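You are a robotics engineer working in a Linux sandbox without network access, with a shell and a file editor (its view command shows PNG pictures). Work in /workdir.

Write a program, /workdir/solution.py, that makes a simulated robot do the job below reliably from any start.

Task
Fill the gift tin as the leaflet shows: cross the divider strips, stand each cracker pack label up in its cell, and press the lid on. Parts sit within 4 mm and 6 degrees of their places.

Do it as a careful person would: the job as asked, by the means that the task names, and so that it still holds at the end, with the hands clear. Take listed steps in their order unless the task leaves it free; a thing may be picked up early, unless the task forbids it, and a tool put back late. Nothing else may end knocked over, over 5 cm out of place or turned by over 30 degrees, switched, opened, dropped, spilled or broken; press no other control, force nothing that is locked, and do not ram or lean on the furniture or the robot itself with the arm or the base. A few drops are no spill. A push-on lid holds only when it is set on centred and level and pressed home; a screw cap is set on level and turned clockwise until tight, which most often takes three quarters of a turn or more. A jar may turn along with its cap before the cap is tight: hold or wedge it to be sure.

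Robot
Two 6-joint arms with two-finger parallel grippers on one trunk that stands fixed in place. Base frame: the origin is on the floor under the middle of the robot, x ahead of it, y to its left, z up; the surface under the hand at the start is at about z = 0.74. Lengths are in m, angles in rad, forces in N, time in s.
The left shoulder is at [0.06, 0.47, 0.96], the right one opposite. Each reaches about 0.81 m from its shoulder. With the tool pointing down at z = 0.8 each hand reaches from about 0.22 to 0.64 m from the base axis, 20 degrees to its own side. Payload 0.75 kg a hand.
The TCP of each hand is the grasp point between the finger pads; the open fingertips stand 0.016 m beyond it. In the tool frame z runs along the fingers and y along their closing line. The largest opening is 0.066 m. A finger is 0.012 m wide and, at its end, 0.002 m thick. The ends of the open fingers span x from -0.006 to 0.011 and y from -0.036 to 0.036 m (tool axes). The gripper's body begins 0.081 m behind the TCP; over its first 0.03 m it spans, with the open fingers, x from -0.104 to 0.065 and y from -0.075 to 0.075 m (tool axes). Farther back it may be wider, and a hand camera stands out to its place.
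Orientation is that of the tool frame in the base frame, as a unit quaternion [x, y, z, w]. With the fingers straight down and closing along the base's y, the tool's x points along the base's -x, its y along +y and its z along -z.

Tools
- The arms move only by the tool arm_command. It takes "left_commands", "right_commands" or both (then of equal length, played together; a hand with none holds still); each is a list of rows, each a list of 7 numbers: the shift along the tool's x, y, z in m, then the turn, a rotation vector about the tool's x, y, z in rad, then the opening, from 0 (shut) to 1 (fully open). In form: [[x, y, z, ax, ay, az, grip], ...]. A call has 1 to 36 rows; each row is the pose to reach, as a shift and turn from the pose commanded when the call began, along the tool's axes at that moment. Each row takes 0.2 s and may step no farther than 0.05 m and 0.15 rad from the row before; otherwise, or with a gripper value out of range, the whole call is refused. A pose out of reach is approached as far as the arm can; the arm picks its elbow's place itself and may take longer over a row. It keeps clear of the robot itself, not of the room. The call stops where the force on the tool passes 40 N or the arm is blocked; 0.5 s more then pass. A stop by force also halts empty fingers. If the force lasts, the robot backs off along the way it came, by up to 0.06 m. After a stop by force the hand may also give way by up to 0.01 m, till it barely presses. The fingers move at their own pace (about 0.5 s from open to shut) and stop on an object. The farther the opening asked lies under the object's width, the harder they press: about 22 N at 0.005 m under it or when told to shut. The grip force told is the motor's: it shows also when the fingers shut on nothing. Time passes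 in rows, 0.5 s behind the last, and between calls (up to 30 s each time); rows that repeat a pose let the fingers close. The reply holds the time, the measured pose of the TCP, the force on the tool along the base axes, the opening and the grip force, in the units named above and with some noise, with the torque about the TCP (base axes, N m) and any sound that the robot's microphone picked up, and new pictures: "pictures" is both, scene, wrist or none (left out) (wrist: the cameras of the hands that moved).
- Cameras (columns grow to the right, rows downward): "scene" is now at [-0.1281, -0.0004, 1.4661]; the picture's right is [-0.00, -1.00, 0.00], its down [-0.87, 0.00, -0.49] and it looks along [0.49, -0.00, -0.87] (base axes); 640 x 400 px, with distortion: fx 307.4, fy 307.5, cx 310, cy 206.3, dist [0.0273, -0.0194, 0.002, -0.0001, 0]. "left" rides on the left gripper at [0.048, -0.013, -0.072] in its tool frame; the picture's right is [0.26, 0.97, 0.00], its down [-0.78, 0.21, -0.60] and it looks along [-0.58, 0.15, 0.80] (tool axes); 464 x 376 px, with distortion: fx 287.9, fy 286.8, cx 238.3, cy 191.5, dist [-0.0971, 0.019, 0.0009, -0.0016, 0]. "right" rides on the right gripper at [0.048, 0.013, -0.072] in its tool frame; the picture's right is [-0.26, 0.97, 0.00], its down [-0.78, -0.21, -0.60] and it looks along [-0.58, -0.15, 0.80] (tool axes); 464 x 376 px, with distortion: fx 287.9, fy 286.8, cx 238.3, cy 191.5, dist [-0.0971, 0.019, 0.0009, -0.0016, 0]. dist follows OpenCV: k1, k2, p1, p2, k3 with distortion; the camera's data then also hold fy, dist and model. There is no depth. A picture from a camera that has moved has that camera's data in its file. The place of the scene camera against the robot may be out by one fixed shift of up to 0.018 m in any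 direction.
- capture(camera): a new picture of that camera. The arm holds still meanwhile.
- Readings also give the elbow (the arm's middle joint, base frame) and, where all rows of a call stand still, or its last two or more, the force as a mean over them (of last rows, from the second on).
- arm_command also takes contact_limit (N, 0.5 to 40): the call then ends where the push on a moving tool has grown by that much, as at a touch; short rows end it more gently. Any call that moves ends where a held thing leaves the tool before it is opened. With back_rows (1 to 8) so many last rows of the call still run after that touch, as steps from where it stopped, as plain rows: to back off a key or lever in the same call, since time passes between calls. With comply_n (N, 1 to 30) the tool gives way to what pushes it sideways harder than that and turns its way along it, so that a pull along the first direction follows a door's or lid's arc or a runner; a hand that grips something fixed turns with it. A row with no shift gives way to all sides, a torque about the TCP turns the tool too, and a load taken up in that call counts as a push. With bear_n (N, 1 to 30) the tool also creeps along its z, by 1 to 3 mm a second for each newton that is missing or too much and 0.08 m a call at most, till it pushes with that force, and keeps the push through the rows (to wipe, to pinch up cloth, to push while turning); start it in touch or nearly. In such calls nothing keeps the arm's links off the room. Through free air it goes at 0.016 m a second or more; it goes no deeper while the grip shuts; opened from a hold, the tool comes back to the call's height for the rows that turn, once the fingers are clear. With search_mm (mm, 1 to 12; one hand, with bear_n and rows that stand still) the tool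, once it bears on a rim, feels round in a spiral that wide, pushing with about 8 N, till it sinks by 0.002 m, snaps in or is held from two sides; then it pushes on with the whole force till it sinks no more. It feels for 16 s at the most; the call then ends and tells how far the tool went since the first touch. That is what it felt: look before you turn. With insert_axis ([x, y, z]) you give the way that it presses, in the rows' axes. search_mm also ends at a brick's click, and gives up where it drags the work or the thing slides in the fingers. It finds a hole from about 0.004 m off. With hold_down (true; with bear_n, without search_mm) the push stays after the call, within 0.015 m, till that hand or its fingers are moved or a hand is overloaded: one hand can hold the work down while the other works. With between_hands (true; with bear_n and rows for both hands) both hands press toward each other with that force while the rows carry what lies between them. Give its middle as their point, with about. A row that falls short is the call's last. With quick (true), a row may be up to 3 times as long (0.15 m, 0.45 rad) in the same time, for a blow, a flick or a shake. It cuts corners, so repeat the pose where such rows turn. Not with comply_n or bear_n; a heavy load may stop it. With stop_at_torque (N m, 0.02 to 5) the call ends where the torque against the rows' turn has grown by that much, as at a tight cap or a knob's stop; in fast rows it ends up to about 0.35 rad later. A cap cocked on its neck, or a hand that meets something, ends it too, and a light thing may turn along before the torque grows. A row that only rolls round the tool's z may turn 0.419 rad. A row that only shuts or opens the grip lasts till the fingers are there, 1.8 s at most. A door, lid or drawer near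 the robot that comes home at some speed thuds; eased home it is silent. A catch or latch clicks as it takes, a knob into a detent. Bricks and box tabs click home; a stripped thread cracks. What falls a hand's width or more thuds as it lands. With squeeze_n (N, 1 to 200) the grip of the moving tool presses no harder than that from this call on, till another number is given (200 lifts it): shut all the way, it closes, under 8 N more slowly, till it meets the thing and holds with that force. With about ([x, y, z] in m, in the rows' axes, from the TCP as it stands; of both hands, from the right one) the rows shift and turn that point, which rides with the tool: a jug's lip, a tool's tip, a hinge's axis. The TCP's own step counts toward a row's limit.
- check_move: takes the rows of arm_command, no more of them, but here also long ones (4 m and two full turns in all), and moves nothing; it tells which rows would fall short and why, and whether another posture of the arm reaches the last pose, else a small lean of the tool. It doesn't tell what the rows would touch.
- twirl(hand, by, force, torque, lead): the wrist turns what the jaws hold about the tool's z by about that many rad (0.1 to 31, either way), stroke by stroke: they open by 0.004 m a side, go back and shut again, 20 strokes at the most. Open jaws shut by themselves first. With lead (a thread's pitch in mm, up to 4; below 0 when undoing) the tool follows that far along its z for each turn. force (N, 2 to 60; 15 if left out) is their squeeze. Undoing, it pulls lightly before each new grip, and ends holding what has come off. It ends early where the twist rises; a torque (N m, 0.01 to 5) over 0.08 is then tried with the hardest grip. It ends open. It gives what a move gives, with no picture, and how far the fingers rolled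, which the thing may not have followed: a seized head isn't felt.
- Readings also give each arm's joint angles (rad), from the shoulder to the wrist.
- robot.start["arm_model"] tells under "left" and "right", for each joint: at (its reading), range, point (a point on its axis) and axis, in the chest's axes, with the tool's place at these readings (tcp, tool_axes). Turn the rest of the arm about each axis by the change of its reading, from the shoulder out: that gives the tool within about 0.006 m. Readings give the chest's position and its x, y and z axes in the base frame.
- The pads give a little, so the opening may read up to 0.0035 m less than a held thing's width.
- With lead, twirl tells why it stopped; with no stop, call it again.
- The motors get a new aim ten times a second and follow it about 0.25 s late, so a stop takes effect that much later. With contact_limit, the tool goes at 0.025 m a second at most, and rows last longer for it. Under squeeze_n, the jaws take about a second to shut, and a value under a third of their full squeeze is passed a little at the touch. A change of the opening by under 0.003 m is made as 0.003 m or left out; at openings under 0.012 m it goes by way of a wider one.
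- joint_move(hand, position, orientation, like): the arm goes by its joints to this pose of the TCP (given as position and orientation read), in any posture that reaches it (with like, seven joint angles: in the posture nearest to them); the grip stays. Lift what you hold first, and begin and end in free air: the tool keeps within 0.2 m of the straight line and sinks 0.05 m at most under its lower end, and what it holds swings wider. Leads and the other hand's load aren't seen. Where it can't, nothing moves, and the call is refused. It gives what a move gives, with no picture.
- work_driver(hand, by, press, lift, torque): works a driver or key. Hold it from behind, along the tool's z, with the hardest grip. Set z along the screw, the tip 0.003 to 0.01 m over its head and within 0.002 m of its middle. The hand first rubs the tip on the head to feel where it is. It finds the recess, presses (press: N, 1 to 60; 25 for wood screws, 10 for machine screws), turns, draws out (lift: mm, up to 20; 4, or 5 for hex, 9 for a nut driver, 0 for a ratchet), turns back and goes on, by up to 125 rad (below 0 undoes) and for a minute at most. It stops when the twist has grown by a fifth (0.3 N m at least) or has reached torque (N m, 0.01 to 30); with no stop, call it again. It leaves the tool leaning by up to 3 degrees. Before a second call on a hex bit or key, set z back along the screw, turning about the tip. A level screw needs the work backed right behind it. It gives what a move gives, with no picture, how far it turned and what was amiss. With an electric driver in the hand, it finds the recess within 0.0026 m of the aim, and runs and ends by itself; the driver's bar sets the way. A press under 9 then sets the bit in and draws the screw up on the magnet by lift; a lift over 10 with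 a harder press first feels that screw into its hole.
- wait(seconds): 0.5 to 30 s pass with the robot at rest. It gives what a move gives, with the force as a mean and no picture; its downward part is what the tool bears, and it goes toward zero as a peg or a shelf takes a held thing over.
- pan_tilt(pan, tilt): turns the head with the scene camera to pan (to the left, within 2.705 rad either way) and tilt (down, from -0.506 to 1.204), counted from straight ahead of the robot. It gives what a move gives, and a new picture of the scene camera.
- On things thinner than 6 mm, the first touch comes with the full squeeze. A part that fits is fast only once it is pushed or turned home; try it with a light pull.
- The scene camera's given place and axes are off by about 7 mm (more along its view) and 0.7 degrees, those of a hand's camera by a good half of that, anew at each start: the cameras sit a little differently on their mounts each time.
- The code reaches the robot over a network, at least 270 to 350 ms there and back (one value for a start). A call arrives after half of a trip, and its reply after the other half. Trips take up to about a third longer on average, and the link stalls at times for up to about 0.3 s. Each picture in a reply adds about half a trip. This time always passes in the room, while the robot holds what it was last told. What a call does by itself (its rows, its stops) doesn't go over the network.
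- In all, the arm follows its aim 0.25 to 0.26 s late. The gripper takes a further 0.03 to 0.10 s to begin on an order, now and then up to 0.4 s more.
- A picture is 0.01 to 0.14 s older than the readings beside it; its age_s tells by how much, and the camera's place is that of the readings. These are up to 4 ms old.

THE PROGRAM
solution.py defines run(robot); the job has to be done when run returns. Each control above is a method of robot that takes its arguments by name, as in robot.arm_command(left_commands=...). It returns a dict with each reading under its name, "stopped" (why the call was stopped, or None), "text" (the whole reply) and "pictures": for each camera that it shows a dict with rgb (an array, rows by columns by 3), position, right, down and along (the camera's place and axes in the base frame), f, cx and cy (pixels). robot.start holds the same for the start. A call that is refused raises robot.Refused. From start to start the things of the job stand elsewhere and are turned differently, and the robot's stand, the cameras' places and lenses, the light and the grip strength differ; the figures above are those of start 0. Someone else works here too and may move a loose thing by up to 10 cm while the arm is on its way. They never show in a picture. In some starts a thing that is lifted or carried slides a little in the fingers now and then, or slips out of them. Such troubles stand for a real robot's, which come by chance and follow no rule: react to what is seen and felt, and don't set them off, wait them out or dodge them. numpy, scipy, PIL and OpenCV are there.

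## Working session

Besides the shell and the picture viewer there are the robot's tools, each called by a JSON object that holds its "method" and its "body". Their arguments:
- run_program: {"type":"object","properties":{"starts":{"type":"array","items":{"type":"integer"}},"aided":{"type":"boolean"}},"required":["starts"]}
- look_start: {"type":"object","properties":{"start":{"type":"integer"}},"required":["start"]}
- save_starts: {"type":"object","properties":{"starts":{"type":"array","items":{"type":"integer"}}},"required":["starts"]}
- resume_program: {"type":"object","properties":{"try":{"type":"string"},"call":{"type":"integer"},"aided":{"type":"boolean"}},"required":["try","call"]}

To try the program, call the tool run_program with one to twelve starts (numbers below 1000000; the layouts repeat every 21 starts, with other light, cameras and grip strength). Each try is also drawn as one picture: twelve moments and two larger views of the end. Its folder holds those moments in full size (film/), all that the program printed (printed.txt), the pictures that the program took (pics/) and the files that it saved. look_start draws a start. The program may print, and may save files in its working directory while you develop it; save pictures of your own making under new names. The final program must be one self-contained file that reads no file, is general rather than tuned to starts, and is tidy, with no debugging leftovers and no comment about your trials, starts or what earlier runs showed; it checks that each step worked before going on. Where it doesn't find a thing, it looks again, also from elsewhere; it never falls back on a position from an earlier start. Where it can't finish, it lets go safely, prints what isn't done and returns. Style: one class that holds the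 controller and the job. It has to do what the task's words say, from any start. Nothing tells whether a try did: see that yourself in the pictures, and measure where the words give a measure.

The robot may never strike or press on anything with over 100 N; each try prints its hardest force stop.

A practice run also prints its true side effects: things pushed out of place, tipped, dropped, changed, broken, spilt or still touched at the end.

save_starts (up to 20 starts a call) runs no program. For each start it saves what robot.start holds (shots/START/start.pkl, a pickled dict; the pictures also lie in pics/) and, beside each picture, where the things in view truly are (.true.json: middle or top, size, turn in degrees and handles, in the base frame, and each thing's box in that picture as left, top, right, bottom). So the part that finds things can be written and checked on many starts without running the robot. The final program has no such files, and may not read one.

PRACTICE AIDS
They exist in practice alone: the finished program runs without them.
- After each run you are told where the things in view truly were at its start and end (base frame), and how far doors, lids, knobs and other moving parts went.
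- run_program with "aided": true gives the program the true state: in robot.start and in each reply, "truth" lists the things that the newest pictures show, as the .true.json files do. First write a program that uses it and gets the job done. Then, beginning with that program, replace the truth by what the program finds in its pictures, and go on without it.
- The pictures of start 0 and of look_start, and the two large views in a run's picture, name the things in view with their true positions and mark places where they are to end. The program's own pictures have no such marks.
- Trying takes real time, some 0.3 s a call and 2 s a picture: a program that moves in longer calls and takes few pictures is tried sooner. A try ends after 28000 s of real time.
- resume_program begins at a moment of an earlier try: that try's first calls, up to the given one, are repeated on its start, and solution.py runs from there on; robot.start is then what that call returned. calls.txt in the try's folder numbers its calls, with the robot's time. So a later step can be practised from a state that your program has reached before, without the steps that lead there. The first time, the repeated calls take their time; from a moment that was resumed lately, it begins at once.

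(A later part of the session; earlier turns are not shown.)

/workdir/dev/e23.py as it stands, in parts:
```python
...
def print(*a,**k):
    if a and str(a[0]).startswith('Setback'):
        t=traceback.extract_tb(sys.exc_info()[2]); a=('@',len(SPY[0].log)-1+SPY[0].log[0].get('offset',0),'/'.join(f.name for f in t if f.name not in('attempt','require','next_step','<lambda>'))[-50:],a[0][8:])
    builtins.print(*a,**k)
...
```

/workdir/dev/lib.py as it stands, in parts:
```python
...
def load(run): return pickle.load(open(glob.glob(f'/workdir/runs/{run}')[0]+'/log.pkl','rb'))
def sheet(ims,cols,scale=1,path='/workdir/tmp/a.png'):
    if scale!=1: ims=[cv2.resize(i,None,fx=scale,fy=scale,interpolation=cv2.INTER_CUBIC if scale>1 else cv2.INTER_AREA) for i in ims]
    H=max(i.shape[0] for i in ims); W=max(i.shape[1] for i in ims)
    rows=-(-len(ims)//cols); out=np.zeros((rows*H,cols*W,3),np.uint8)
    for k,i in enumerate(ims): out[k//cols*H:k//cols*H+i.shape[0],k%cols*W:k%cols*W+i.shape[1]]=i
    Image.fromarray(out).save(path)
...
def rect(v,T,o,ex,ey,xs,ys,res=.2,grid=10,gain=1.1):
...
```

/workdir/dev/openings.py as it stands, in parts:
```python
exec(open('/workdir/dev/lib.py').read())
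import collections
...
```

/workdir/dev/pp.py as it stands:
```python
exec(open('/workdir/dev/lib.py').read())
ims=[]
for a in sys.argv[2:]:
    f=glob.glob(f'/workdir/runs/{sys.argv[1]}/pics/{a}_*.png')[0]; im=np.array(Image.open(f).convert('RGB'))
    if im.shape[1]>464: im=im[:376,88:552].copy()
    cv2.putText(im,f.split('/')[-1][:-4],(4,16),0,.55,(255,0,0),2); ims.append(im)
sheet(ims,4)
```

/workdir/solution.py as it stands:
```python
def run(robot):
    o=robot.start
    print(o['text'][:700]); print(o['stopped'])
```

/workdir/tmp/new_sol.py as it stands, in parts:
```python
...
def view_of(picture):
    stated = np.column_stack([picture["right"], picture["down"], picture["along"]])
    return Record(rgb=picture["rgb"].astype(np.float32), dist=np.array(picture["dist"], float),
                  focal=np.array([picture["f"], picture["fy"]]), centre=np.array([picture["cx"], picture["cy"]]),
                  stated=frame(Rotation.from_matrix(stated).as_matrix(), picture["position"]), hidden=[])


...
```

View /workdir/tmp/a.png

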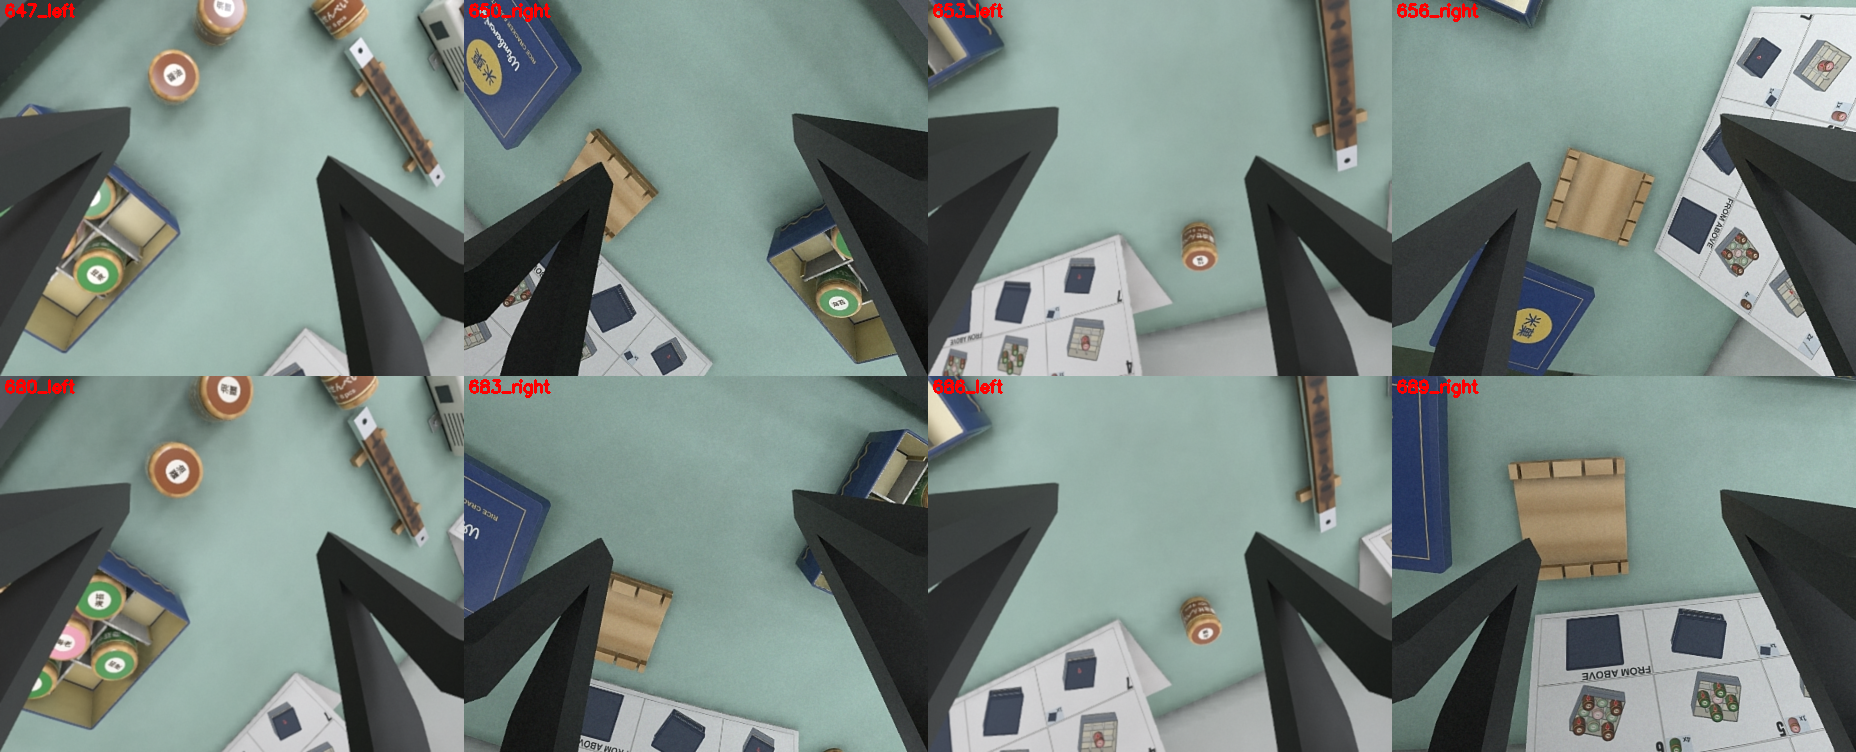

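```bash
cd /workdir; cp bak/final_051.py solution.py; python3 - <<'E'
import json,glob,numpy as np
for s in range(42):
    seen={}
    for f in glob.glob(f'/workdir/shots/{s}/pics/*.true.json'):
        for t in json.load(open(f))['things']:
            if not any(k in t['name'] for k in ('cracker','divider','gift tin','tin lid','strip rack')): seen[t['name']]=(np.round(t['centre'],3).tolist(),np.round(t.get('size',[]),3).tolist(),t.get('yaw'))
    if seen: print(s,seen)
E
grep -n "def wrapper_spots" -B2 -A28 src/*.py | cut -d- -f3- | cut -c1-170; grep -n "def shade_shares" -A16 src/*.py | cut -d- -f3-;  grep -n "def tints" -A14 src/*.py | cut -d- -f3-; grep -n "BENCH" src/*.py
```

```text
0 {'scorched heating bar': ([0.53, 0.505, 0.758], [0.26, 0.024, 0.012], 0.0)}
5 {'scorched heating bar': ([0.53, 0.505, 0.758], [0.26, 0.024, 0.012], 0.0)}
8 {'scorched heating bar': ([0.53, 0.405, 0.758], [0.26, 0.024, 0.012], 0.0)}
11 {'new heating bar': ([0.53, 0.63, 0.801], [0.26, 0.024, 0.012], -90.0)}
13 {'scorched heating bar': ([0.53, 0.505, 0.758], [0.26, 0.024, 0.012], 0.0)}
15 {'scorched heating bar': ([0.58, 0.455, 0.758], [0.26, 0.024, 0.012], 0.0)}
21 {'scorched heating bar': ([0.53, 0.505, 0.758], [0.26, 0.024, 0.012], 0.0)}
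28 {'scorched heating bar': ([0.53, 0.405, 0.758], [0.26, 0.024, 0.012], 0.0)}
32 {'new heating bar': ([0.53, 0.63, 0.801], [0.26, 0.024, 0.012], -90.0)}
38 {'new heating bar': ([0.48, 0.68, 0.801], [0.26, 0.024, 0.012], -90.0)}
39 {'scorched heating bar': ([0.53, 0.505, 0.758], [0.26, 0.024, 0.012], 0.0)}


src/c_survey.py:139:def wrapper_spots(view, camera, flavour):
    """Places a little above the table at which the picture shows a patch of the flavour's wrapper."""
    grid = level_grid(BENCH_MIDDLE, BENCH_HALF, 0.003, TABLE + 0.04)
    points = carry(inv(camera), grid)
    shares = cv2.blur(sample(skin_map(view, flavour)[..., 0], project(view, points)) * in_sight(view, points), (11, 11))
    return [grid[place] for _, place in peaks(shares, grid, 0.15, 0.045)]


def shade_shares(image):
    """For each pixel, how far it belongs to each of the SHADES."""
    def features(colour):
        brightness = np.maximum(colour.mean(-1, keepdims=True), 0.05)
        return np.concatenate([colour / brightness, 0.15 * np.log(brightness)], -1)
    gaps = ((features(image)[..., None, :] - features(np.array(list(SHADES.values()), np.float32))) ** 2).sum(-1)
    weights = np.exp((gaps.min(-1, keepdims=True) - gaps) / 0.004)
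    return weights / weights.sum(-1, keepdims=True)


def square(x, y):
    return np.maximum(np.abs(x), np.abs(y))


# What each thing looks like from the head: (height, where in its own frame, weights of the shades there).
LOOKS = {
    "tin": [(TIN_HEIGHT, lambda x, y: square(x, y) < 0.082,
             {"gold": 0.4, "card": 0.2, "wood": 0.2, "leaf": 0.2, "navy": -0.6}),
            (0.052, lambda x, y: (abs(x + TIN_OUTER) < 0.003) & (abs(y) < 0.088), {"navy": 0.25}),
            (0.022, lambda x, y: (abs(x + TIN_OUTER) < 0.003) & (abs(y) < 0.088), {"navy": 0.15}),
            (TIN_HEIGHT, lambda x, y: (abs(square(x, y) - 0.099) < 0.006) & (x > -0.08), {"table": 0.2})],
src/c_survey.py:147:def shade_shares(image):
    """For each pixel, how far it belongs to each of the SHADES."""
    def features(colour):
        brightness = np.maximum(colour.mean(-1, keepdims=True), 0.05)
        return np.concatenate([colour / brightness, 0.15 * np.log(brightness)], -1)
    gaps = ((features(image)[..., None, :] - features(np.array(list(SHADES.values()), np.float32))) ** 2).sum(-1)
    weights = np.exp((gaps.min(-1, keepdims=True) - gaps) / 0.004)
    return weights / weights.sum(-1, keepdims=True)


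def square(x, y):
    return np.maximum(np.abs(x), np.abs(y))


# What each thing looks like from the head: (height, where in its own frame, weights of the shades there).
LOOKS = {
    "tin": [(TIN_HEIGHT, lambda x, y: square(x, y) < 0.082,
src/c_survey.py:8:def tints(view):
    """The picture in multiples of the table's colour."""
    pixels = view.rgb[::3, ::3].reshape(-1, 3)
    red, green, blue = pixels.T
    table = pixels[(green > 1.04 * red) & (green < 1.35 * red) & (blue > 0.8 * green) & (blue < green) & (green > 70)]
    return view.rgb / (np.median(table, 0) if len(table) > 300 else GREEN)


def whiteness(view):
    """The view with pale card made bright and all that is coloured made dark."""
    colours = tints(view) * GREEN
    white = 2 * colours.min(2, keepdims=True) - colours.max(2, keepdims=True)
    return Record(**{**vars(view), "rgb": white.repeat(3, 2)})


src/c_survey.py:141:    grid = level_grid(BENCH_MIDDLE, BENCH_HALF, 0.003, TABLE + 0.04)
src/c_survey.py:176:BENCH_MIDDLE, BENCH_HALF = np.array([0.48, -0.02, 0]), np.array([0.31, 0.6])
src/c_survey.py:191:        grid = level_grid(BENCH_MIDDLE, BENCH_HALF, cell, TABLE + height)
src/f_job.py:87:            for pack in find_packs(view, self.camera(view), BENCH_MIDDLE, BENCH_HALF, TABLE + PACK_HEIGHT):
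```

```bash
cd /workdir; python3 - <<'E'
exec(open('/workdir/dev/lib.py').read())
ims=[]
for s in range(21):
    fs=sorted(glob.glob(f'/workdir/runs/0[45]*_start*/pics/004_scene.png'))
    fs=[f for f in fs if int(f.split('_start')[1].split('/')[0])%21==s]
    f=fs[-1]; d=json.load(open(f[:-3]+'json')); d['rgb']=np.array(Image.open(f).convert('RGB'))
    v=view_of({k:(np.array(x) if isinstance(x,list) else x) for k,x in d.items()})
    im=rect(v,inv(v.stated),(0,0,755),(0,-1,0),(1,0,0),(-800,-200),(150,850),res=2,grid=100)
    cv2.putText(im,str(s),(260,30),0,.8,(255,0,0),2); ims.append(im)
sheet(ims,7)
E
```

```text
(no output)
```

View /workdir/tmp/a.png

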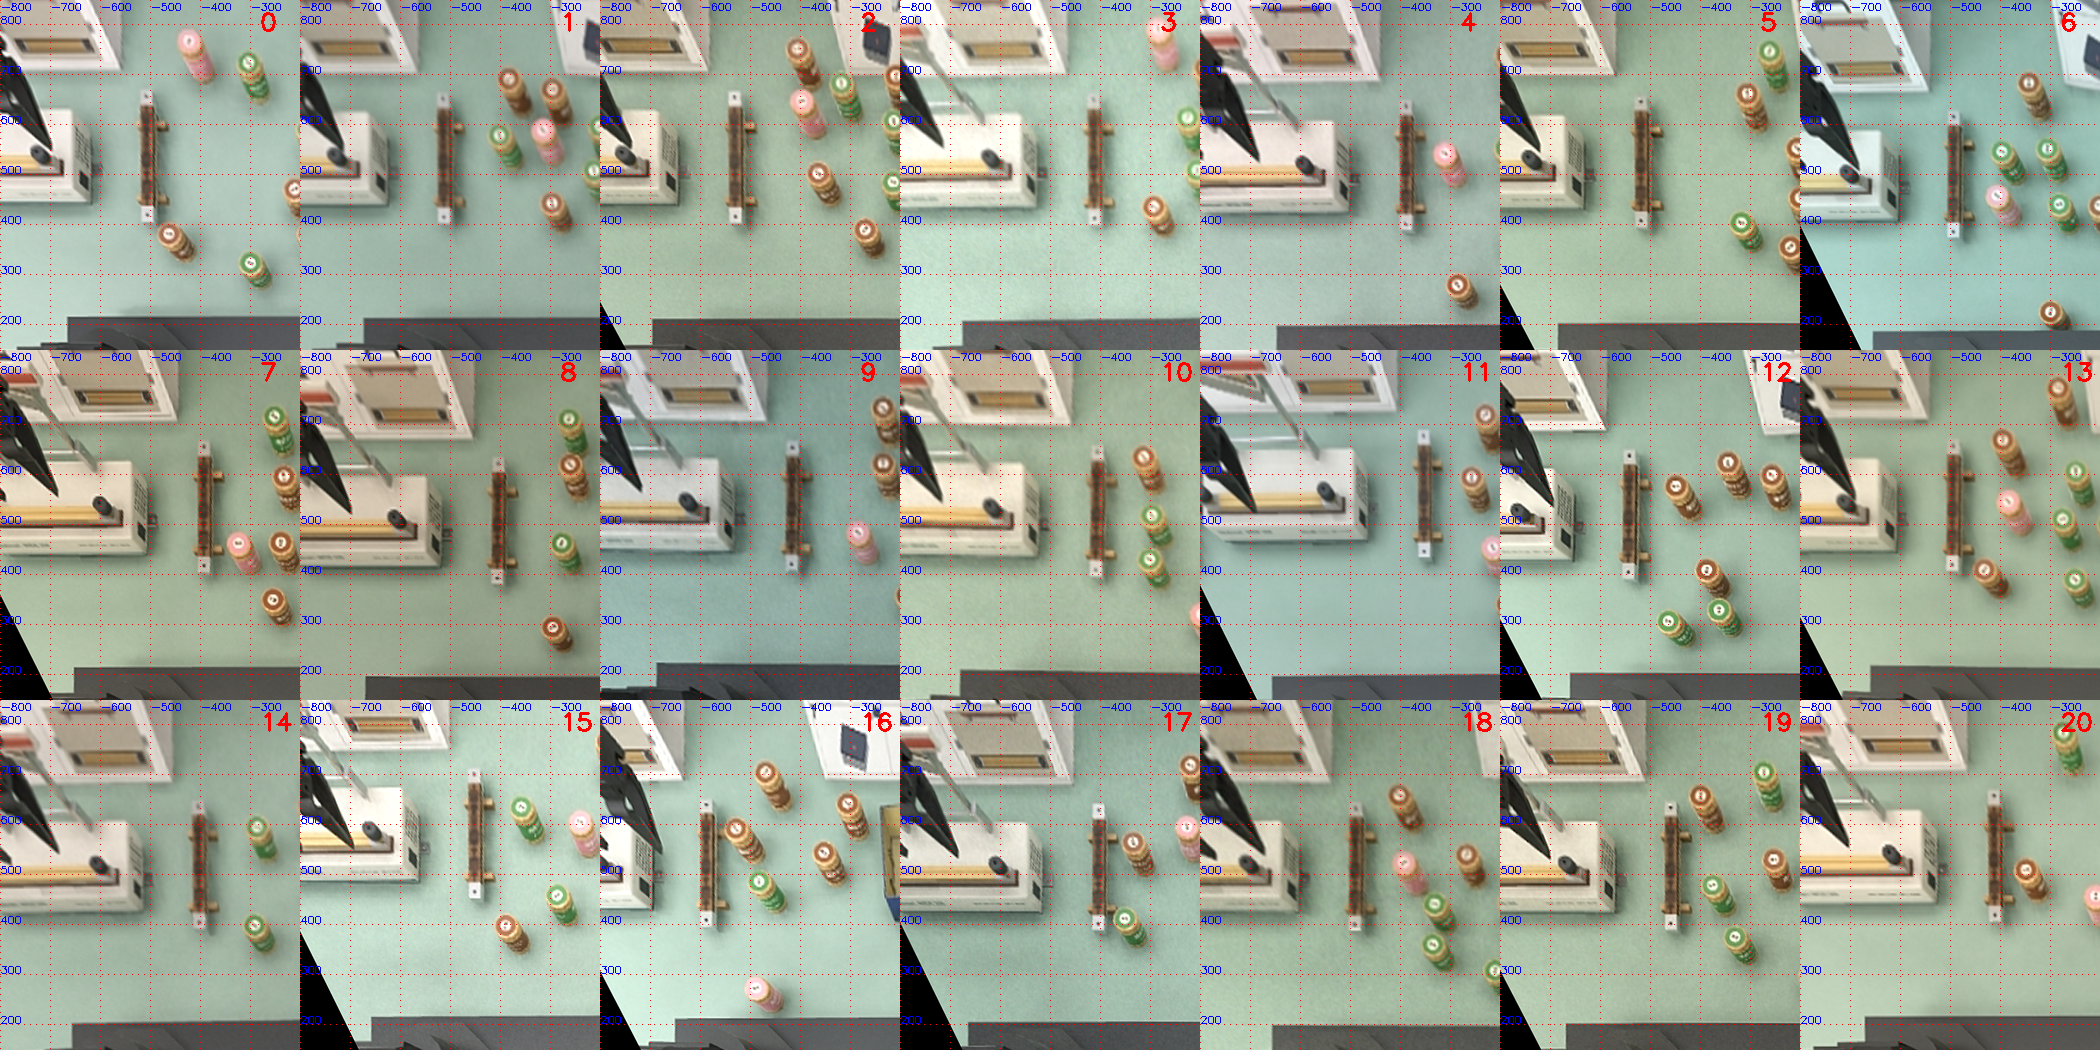

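```bash
cd /workdir; sed -n 1,8p src/c_survey.py; sed -n 160,215p src/c_survey.py; grep -n "SHADES =" -A4 src/*.py; grep -n "def level_grid" -A8 src/*.py;  grep -n "def peaks" -A14 src/*.py; grep -n "SEALER_EDGE\|BAR_EDGE\|SHUT" src/*.py dev/*.py | cut -c1-170; for s in 420 421 423 425 426 427 428 429 430 440; do echo $s; cat runs/051_start$s/printed.txt; done
```

```text
# Finding things by their colours.
SHADES = {"table": (0.93, 0.93, 0.93), "navy": (0.4, 0.42, 0.66), "gold": (1.16, 0.94, 0.76), "card": (1.2, 1.03, 1.11),
          "wood": (0.85, 0.6, 0.45), "dark": (0.4, 0.35, 0.38), "leaf": (0.6, 0.8, 0.55)}


def tints(view):

# What each thing looks like from the head: (height, where in its own frame, weights of the shades there).
LOOKS = {
    "tin": [(TIN_HEIGHT, lambda x, y: square(x, y) < 0.082,
             {"gold": 0.4, "card": 0.2, "wood": 0.2, "leaf": 0.2, "navy": -0.6}),
            (0.052, lambda x, y: (abs(x + TIN_OUTER) < 0.003) & (abs(y) < 0.088), {"navy": 0.25}),
            (0.022, lambda x, y: (abs(x + TIN_OUTER) < 0.003) & (abs(y) < 0.088), {"navy": 0.15}),
            (TIN_HEIGHT, lambda x, y: (abs(square(x, y) - 0.099) < 0.006) & (x > -0.08), {"table": 0.2})],
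    "lid": [(0.056, lambda x, y: abs(square(x, y) - 0.075) < 0.02, {"navy": 1.0}),
            (0.056, lambda x, y: (abs(square(x, y) - 0.105) < 0.008) & (x > -0.08), {"navy": -0.5})],
    "rack": [(0.01, lambda x, y: (abs(x) < 0.07) & (abs(y) < 0.06), {"wood": 0.9, "card": 0.2, "gold": 0.3}),
             (0.03, lambda x, y: (abs(x) < STRIP_HALF) & (abs(abs(abs(y) - RACK_PITCH) - RACK_PITCH / 2) < 0.003),
              {"card": 0.5, "table": -0.2}),
             (0.0, lambda x, y: abs(np.maximum(abs(x) - 0.105, abs(y) - 0.08)) < 0.008, {"table": 0.2})],
}
ROUGHLY = scatter(0.007, [0.015, 0.015, 0.06])
BENCH_MIDDLE, BENCH_HALF = np.array([0.48, -0.02, 0]), np.array([0.31, 0.6])


def outlines(view, camera, thing, model, last_yaw):
    """Rough poses at which the thing may stand, best first, each turned as little from `last_yaw` as can be."""
    def misfit(pose):
        fit = fit_model(view, inv(camera) @ pose, model, ROUGHLY)
        return -fit.merit if fit else np.inf

    cell, image = 0.004, shade_shares(tints(view))
    x, y = np.moveaxis(level_grid((0, 0), 0.16, cell, 0)[..., :2], -1, 0)
    period = np.pi if thing == "rack" else np.pi / 2
    yaws = np.arange(-period / 2, period / 2, 0.07)
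    scores = 0
    for height, where, weights in LOOKS[thing]:
        grid = level_grid(BENCH_MIDDLE, BENCH_HALF, cell, TABLE + height)
        shaded = image @ np.array([weights.get(shade, 0) for shade in SHADES], np.float32)
        shaded = sample(shaded, project(view, carry(inv(camera), grid)))
        masks = [where(x * np.cos(yaw) + y * np.sin(yaw), y * np.cos(yaw) - x * np.sin(yaw)) for yaw in yaws]
        scores += np.array([cv2.filter2D(shaded, -1, mask / mask.sum(), borderType=cv2.BORDER_CONSTANT)
                            for mask in masks])
    found = peaks(scores.max(0), grid, max(0.3, 0.75 * scores.max()), 0.03)[:3]
    yaws = last_yaw + wrap(yaws - last_yaw, period)
    return sorted((upright([*grid[i, j, :2], TABLE + LID_ON_BLOCK * (thing == "lid")], yaws[scores[:, i, j].argmax()])
                   for _, (i, j) in found), key=misfit)
src/c_survey.py:4:SHADES = {"table": (0.93, 0.93, 0.93), "navy": (0.4, 0.42, 0.66), "gold": (1.16, 0.94, 0.76), "card": (1.2, 1.03, 1.11),
src/c_survey.py-5-          "wood": (0.85, 0.6, 0.45), "dark": (0.4, 0.35, 0.38), "leaf": (0.6, 0.8, 0.55)}
src/c_survey.py-6-
src/c_survey.py-7-
src/c_survey.py-8-def tints(view):
src/c_survey.py:23:def level_grid(centre, half, cell, height):
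src/c_survey.py-24-    steps = [np.arange(-round(extent / cell), round(extent / cell) + 1) * cell for extent in np.broadcast_to(half, 2)]
src/c_survey.py-25-    x, y = np.meshgrid(centre[0] + steps[0], centre[1] + steps[1], indexing="ij")
src/c_survey.py-26-    return np.stack([x, y, np.full_like(x, height)], -1)
src/c_survey.py-27-
src/c_survey.py-28-
src/c_survey.py-29-def peaks(scores, grid, least, apart):
src/c_survey.py-30-    """The highest places of a map, best first, each at least `apart` from those before it."""
src/c_survey.py-31-    scores, found = scores.copy(), []
src/c_survey.py:29:def peaks(scores, grid, least, apart):
src/c_survey.py-30-    """The highest places of a map, best first, each at least `apart` from those before it."""
src/c_survey.py-31-    scores, found = scores.copy(), []
src/c_survey.py-32-    while scores.max() > least and len(found) < 12:
src/c_survey.py-33-        best = np.unravel_index(scores.argmax(), scores.shape)
src/c_survey.py-34-        found.append((float(scores[best]), best))
src/c_survey.py-35-        scores[norm(grid - grid[best], axis=-1) < apart] = -np.inf
src/c_survey.py-36-    return found
src/c_survey.py-37-
src/c_survey.py-38-
src/c_survey.py-39-def label_scores(image, flavour, cell, blur):
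src/c_survey.py-40-    """How much each place of a top-down picture looks like the middle of a pack's top."""
src/c_survey.py-41-    steps = np.arange(-0.03, 0.0301, cell)
src/c_survey.py-42-    radius = np.hypot(*np.meshgrid(steps, steps))
src/c_survey.py-43-    rings = np.array([PRINT, LABEL, FLAVOURS[flavour], CRACKER, (1, 1, 1)], np.float32)
src/d_core.py:8:CLEAR_HEIGHT, PLATE_EDGE, PLATE_TOP, SEALER_EDGE, BAR_EDGE = 0.82, 0.172, 0.833, 0.58, 0.33
src/d_core.py:14:SHUT = 0.0005
src/d_core.py:15:GRIP_WIDTHS = {"strip": (SHUT, 0.005), "wall": (SHUT, 0.006), "pack": (0.044, 0.056), "lid": (0.015, 0.028)}
src/d_core.py:206:        beside = (points[:, 0] < PLATE_EDGE + 0.01) | (points[:, 1] > SEALER_EDGE)
src/e_plan.py:25:        zones = [(points[:, 0] - PLATE_EDGE, PLATE_TOP - TABLE), (SEALER_EDGE - points[:, 1], 0.1),
src/e_plan.py:26:                 (BAR_EDGE - points[:, 1], 0.026), (gap(self.block, BLOCK_HALF), 0.06)]
src/g_work.py:16:            if self.reading[hand + "_opening"] < SHUT:
420
The tin is filled and closed.
421
Setback: a shrimp pack isn't where it was.
Setback: the right arm was stopped.
The tin is filled and closed.
423
Setback: a shrimp pack isn't where it was.
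Setback: not all packs can be seen in their cells.
Setback: not all packs can be seen in their cells.
Setback: the right arm was stopped.
The tin is filled and closed.
425
The tin is filled and closed.
426
The tin is filled and closed.
427
Setback: a seaweed pack isn't where it was.
The tin is filled and closed.
428
The tin is filled and closed.
429
The tin is filled and closed.
430
The tin is filled and closed.
440
The tin is filled and closed.
```

```bash
cd /workdir; cat dev/verify.py; python3 dev/verify.py '051_*'
```

```text
# verify.py RUN: the filled tin before the lid goes on, with the packs' offsets measured in the picture
exec(open('/workdir/dev/lib.py').read())
import os
def pic(f):
    d=json.load(open(f[:-4]+'.json')); d['rgb']=np.array(Image.open(f).convert('RGB')); v=view_of(d); v.camera='left'; return v
ims=[]; ALL={c:f for f in CELLS for c in CELLS[f]}
for r in sorted(glob.glob('/workdir/runs/'+sys.argv[1])):
    F=sorted(glob.glob(r+'/pics/*.png'),key=lambda f:int(os.path.basename(f).split('_')[0])); R=[i for i,f in enumerate(F) if 'right' in f]
    k=[i for i in R if json.load(open(F[i][:-4]+'.json'))['position'][1]<-.15][-1]
    while 'left' not in F[k]: k-=1
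    v=pic(F[k]); c=v.stated; best=None
    mid=c[:3,3]+c[:3,2]*(.8-c[2,3])/c[2,2]
    for s in find_packs(v,c,mid,.08,.798):
        if s.flavour!='shrimp': continue
        for yaw in (-.15,0,.15,.3):
            f=fit_model(v,inv(c)@upright([*s.top[:2],TABLE],yaw),lambda e:tin_edges(e,4,ALL),scatter(.006,.05))
            if f and (not best or f.merit>best.merit): best=f
    if not best: print(r,'no fit'); ims.append(v.rgb.astype(np.uint8)); continue
    tops={}
    for cell,fl in ALL.items():
        g=best.pose@shift([cell[0]*CELL,cell[1]*CELL,TIN_FLOOR+PACK_HEIGHT]); f=fit_model(v,g,pack_edges(fl),scatter([.002,.002,.0002],[.001]*3))
        tops[cell]=norm(untwist(inv(g)@f.pose)[:2])*1000 if f and f.share>.55 and flavour_at(v,f.pose)==fl else np.nan
    print(r[-8:],os.path.basename(F[k]),'tin fit %.2f'%best.share,'pack offsets mm',np.round(list(tops.values()),1))
    im=rect(v,best.pose,(0,0,58),X,Y,(-100,100),(-100,100),.5,grid=1000)
    for cell in ALL: cv2.circle(im,(int(200+cell[0]*CELL*2000),int(200-cell[1]*CELL*2000)),8,(255,0,0),1)
    cv2.putText(im,r[-3:],(5,30),0,.8,(255,0,0),2); ims.append(im)
sheet(ims,4)
start420 500_left.png tin fit 1.00 pack offsets mm [0.5 0.2 1.6 0.5 1.2 0.1 0.5 0.3 0.9]
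start421 526_left.png tin fit 0.95 pack offsets mm [0.2 0.3 1.2 0.2 1.1 1.  0.3 0.9 0.3]
/workdir/runs/051_start422 no fit
start423 592_left.png tin fit 0.13 pack offsets mm [nan 3.8 nan 4.1 nan nan nan nan nan]
/workdir/runs/051_start424 no fit
start425 439_left.png tin fit 0.94 pack offsets mm [0.9 0.8 1.2 0.7 0.7 0.3 0.6 0.7 0.5]
start426 438_left.png tin fit 0.86 pack offsets mm [0.6 0.5 1.2 0.7 1.3 0.5 0.4 0.3 1. ]
start427 496_left.png tin fit 0.89 pack offsets mm [0.8 0.2 1.3 0.4 1.1 1.1 0.5 0.2 1.5]
start428 459_left.png tin fit 0.96 pack offsets mm [0.9 0.6 1.  0.4 0.3 0.5 0.4 0.9 0.9]
start429 488_left.png tin fit 0.98 pack offsets mm [0.1 0.5 1.  1.2 0.6 0.4 0.4 0.8 0.7]
start430 539_left.png tin fit 0.23 pack offsets mm [nan 6.5 nan nan nan nan nan nan nan]
start440 525_left.png tin fit 0.88 pack offsets mm [1.  0.4 0.9 1.6 0.9 0.6 0.5 0.4 0.4]
```

View /workdir/tmp/a.png

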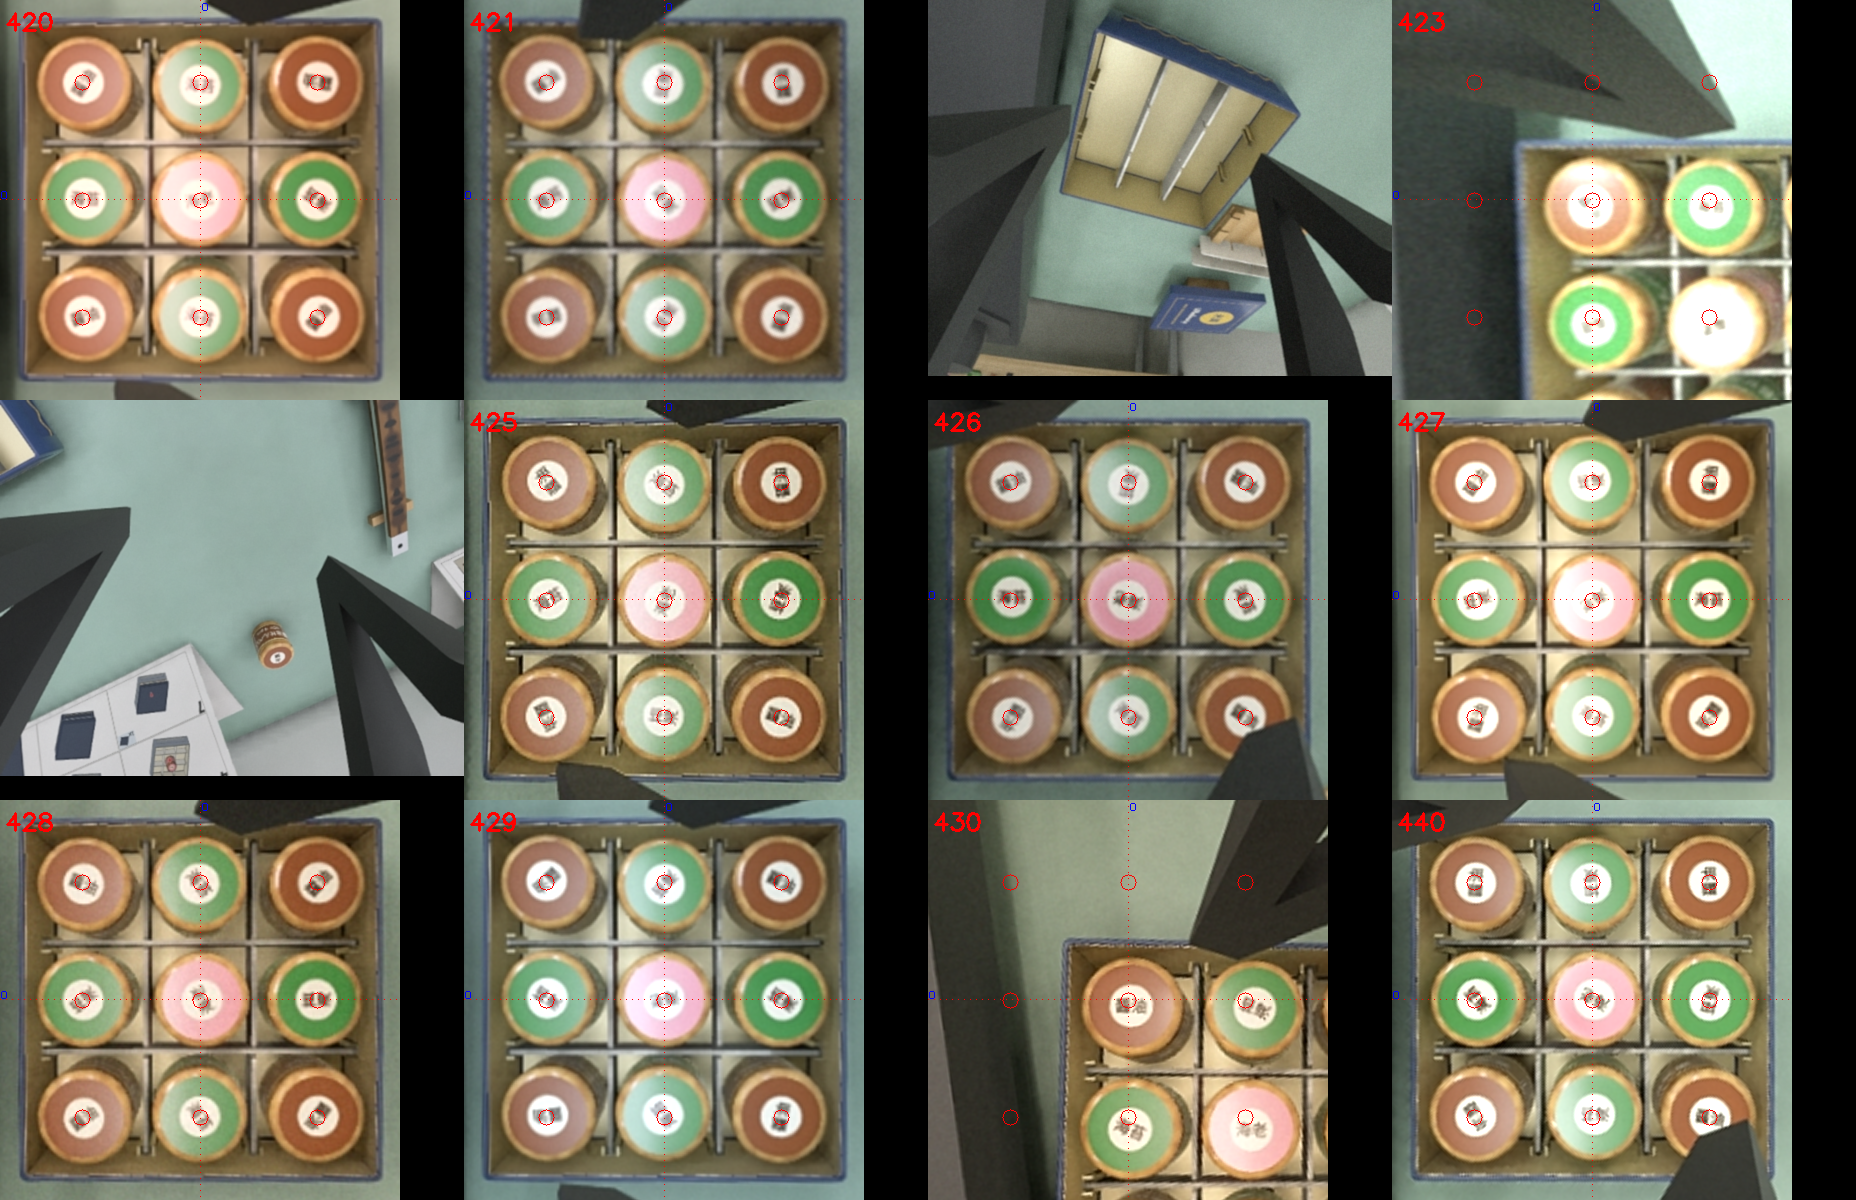

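```bash
cd /workdir; ls runs/051_start423/pics | grep png | tail -42 | tr '\n' ' '; echo; ls runs/051_start421/pics | grep png | tail -20 | tr '\n' ' '; grep -n "def flavour_at" -A16 src/*.py | cut -d- -f3-; grep -n "def pack_edges" -A22 src/*.py | cut -d- -f3-; grep -n "^FLAVOURS\|^CELLS\|^PRINT\|LABEL, " src/*.py
```

```text
459_left.png 472_left.png 476_left.png 478_left.png 483_left.png 496_left.png 499_left.png 503_left.png 507_left.png 510_scene.png 512_left.png 515_left.png 519_right.png 522_right.png 525_left.png 530_left.png 535_left.png 537_scene.png 539_left.png 542_left.png 545_right.png 548_right.png 551_left.png 556_left.png 561_left.png 564_right.png 567_right.png 575_scene.png 577_left.png 579_left.png 582_right.png 585_right.png 588_left.png 592_left.png 597_right.png 602_right.png 610_left.png 613_left.png 616_left.png 631_left.png 639_left.png 651_left.png 
463_left.png 476_left.png 479_left.png 481_left.png 489_left.png 499_left.png 502_left.png 504_left.png 509_left.png 510_left.png 523_left.png 526_left.png 529_right.png 531_right.png 540_left.png 543_left.png 547_left.png 560_left.png 569_left.png 581_left.png src/c_survey.py:74:def flavour_at(view, top):
    """The flavour whose colour the pack with its top at this pose (camera frame) shows around its label."""
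    points = carry(top, ring((LABEL_RADIUS + PATCH_RADIUS) / 2, Z, 24)[:, :3])
    colour = np.mean(sample(tints(view), project(view, points[in_sight(view, points, 0)])), 0)
    return max(FLAVOURS, key=lambda flavour: hue(colour) @ hue(FLAVOURS[flavour]))


def pack_skin():
    """Points on a pack (frame of its top), their normals, and what shows there: 0 wrapper, 1 cracker, 2 label."""
    found = []
    for depth, kind in ((0.005, 1), (0.015, 0), (0.026, 0), (0.039, 0), (0.049, 1)):
        found += [[*(PACK_RADIUS * out - depth * Z), *out, kind] for out in ring(1, Z, 20)[:, :3]]
    for radius, end, kind in ((0.0075, 1, 2), (0.0135, 1, 0), (0.0175, 1, 0), (0.008, -1, 1), (0.018, -1, 1)):
        found += [[*(radius * out - (end < 0) * PACK_HEIGHT * Z), *(end * Z), kind] for out in ring(1, Z, 10)[:, :3]]
    return np.array(found)


src/c_models.py:145:def pack_edges(flavour):
    """The rings on a pack's top; its frame lies in their middle."""
    rings = np.vstack([ring(LABEL_RADIUS, unit(np.subtract(FLAVOURS[flavour], LABEL)), 24),
                       ring(PATCH_RADIUS, unit(np.subtract(CRACKER, FLAVOURS[flavour])), 48)])
    return lambda eye: rings


def box_points(half_x, half_y, height):
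    return np.array(list(product((-half_x, 0, half_x), (-half_y, 0, half_y), (0, -height))))


SHAPES = {"strip": box_points(STRIP_HALF, 0.001, STRIP_HEIGHT), "lid": box_points(LID_HALF, LID_HALF, LID_HEIGHT),
          "pack": np.vstack([ring(PACK_RADIUS, Z, 12)[:, :3] - depth * Z for depth in (0, PACK_HEIGHT)])}


@cache
def strip_holds():
    """Costs and tool poses (frame of a strip's top edge) for taking it clear of its slots, cheapest first."""
    spots = [(offset, STRIP_GRIP_DEPTH, 8 * abs(offset)) for offset in (0, 0.012, -0.012, 0.047, -0.047)]
    spots += [(offset, 0.01, 0.25 + 8 * abs(offset)) for offset in (0, 0.012, -0.012)]
    holds = [(cost + abs(lean), pinch(upright([offset, 0, -depth], heading), lean))
             for (offset, depth, cost), lean, heading in product(spots, np.arange(-6, 7) * 0.1, (0, np.pi))]
    return sorted(holds, key=lambda entry: entry[0])
src/c_models.py:85:CELLS = {"shrimp": [(0, 0)], "seaweed": [(1, 0), (0, 1), (0, -1), (-1, 0)], "soy": [(1, 1), (1, -1), (-1, 1), (-1, -1)]}
src/c_models.py:140:FLAVOURS = {"shrimp": (1.51, 0.93, 1.08), "seaweed": (0.57, 0.82, 0.51), "soy": (0.93, 0.5, 0.33)}
src/c_models.py:142:PRINT, LABEL, CRACKER = (1.05, 0.88, 0.89), (1.56, 1.33, 1.37), (1.27, 0.95, 0.74)
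src/c_survey.py:43:    rings = np.array([PRINT, LABEL, FLAVOURS[flavour], CRACKER, (1, 1, 1)], np.float32)
```

```bash
cd /workdir; python3 dev/pp.py 051_start423 496 499 503 507 512 515 519 522 525 530 535 551 556 561 564 567
```

```text
(no output)
```

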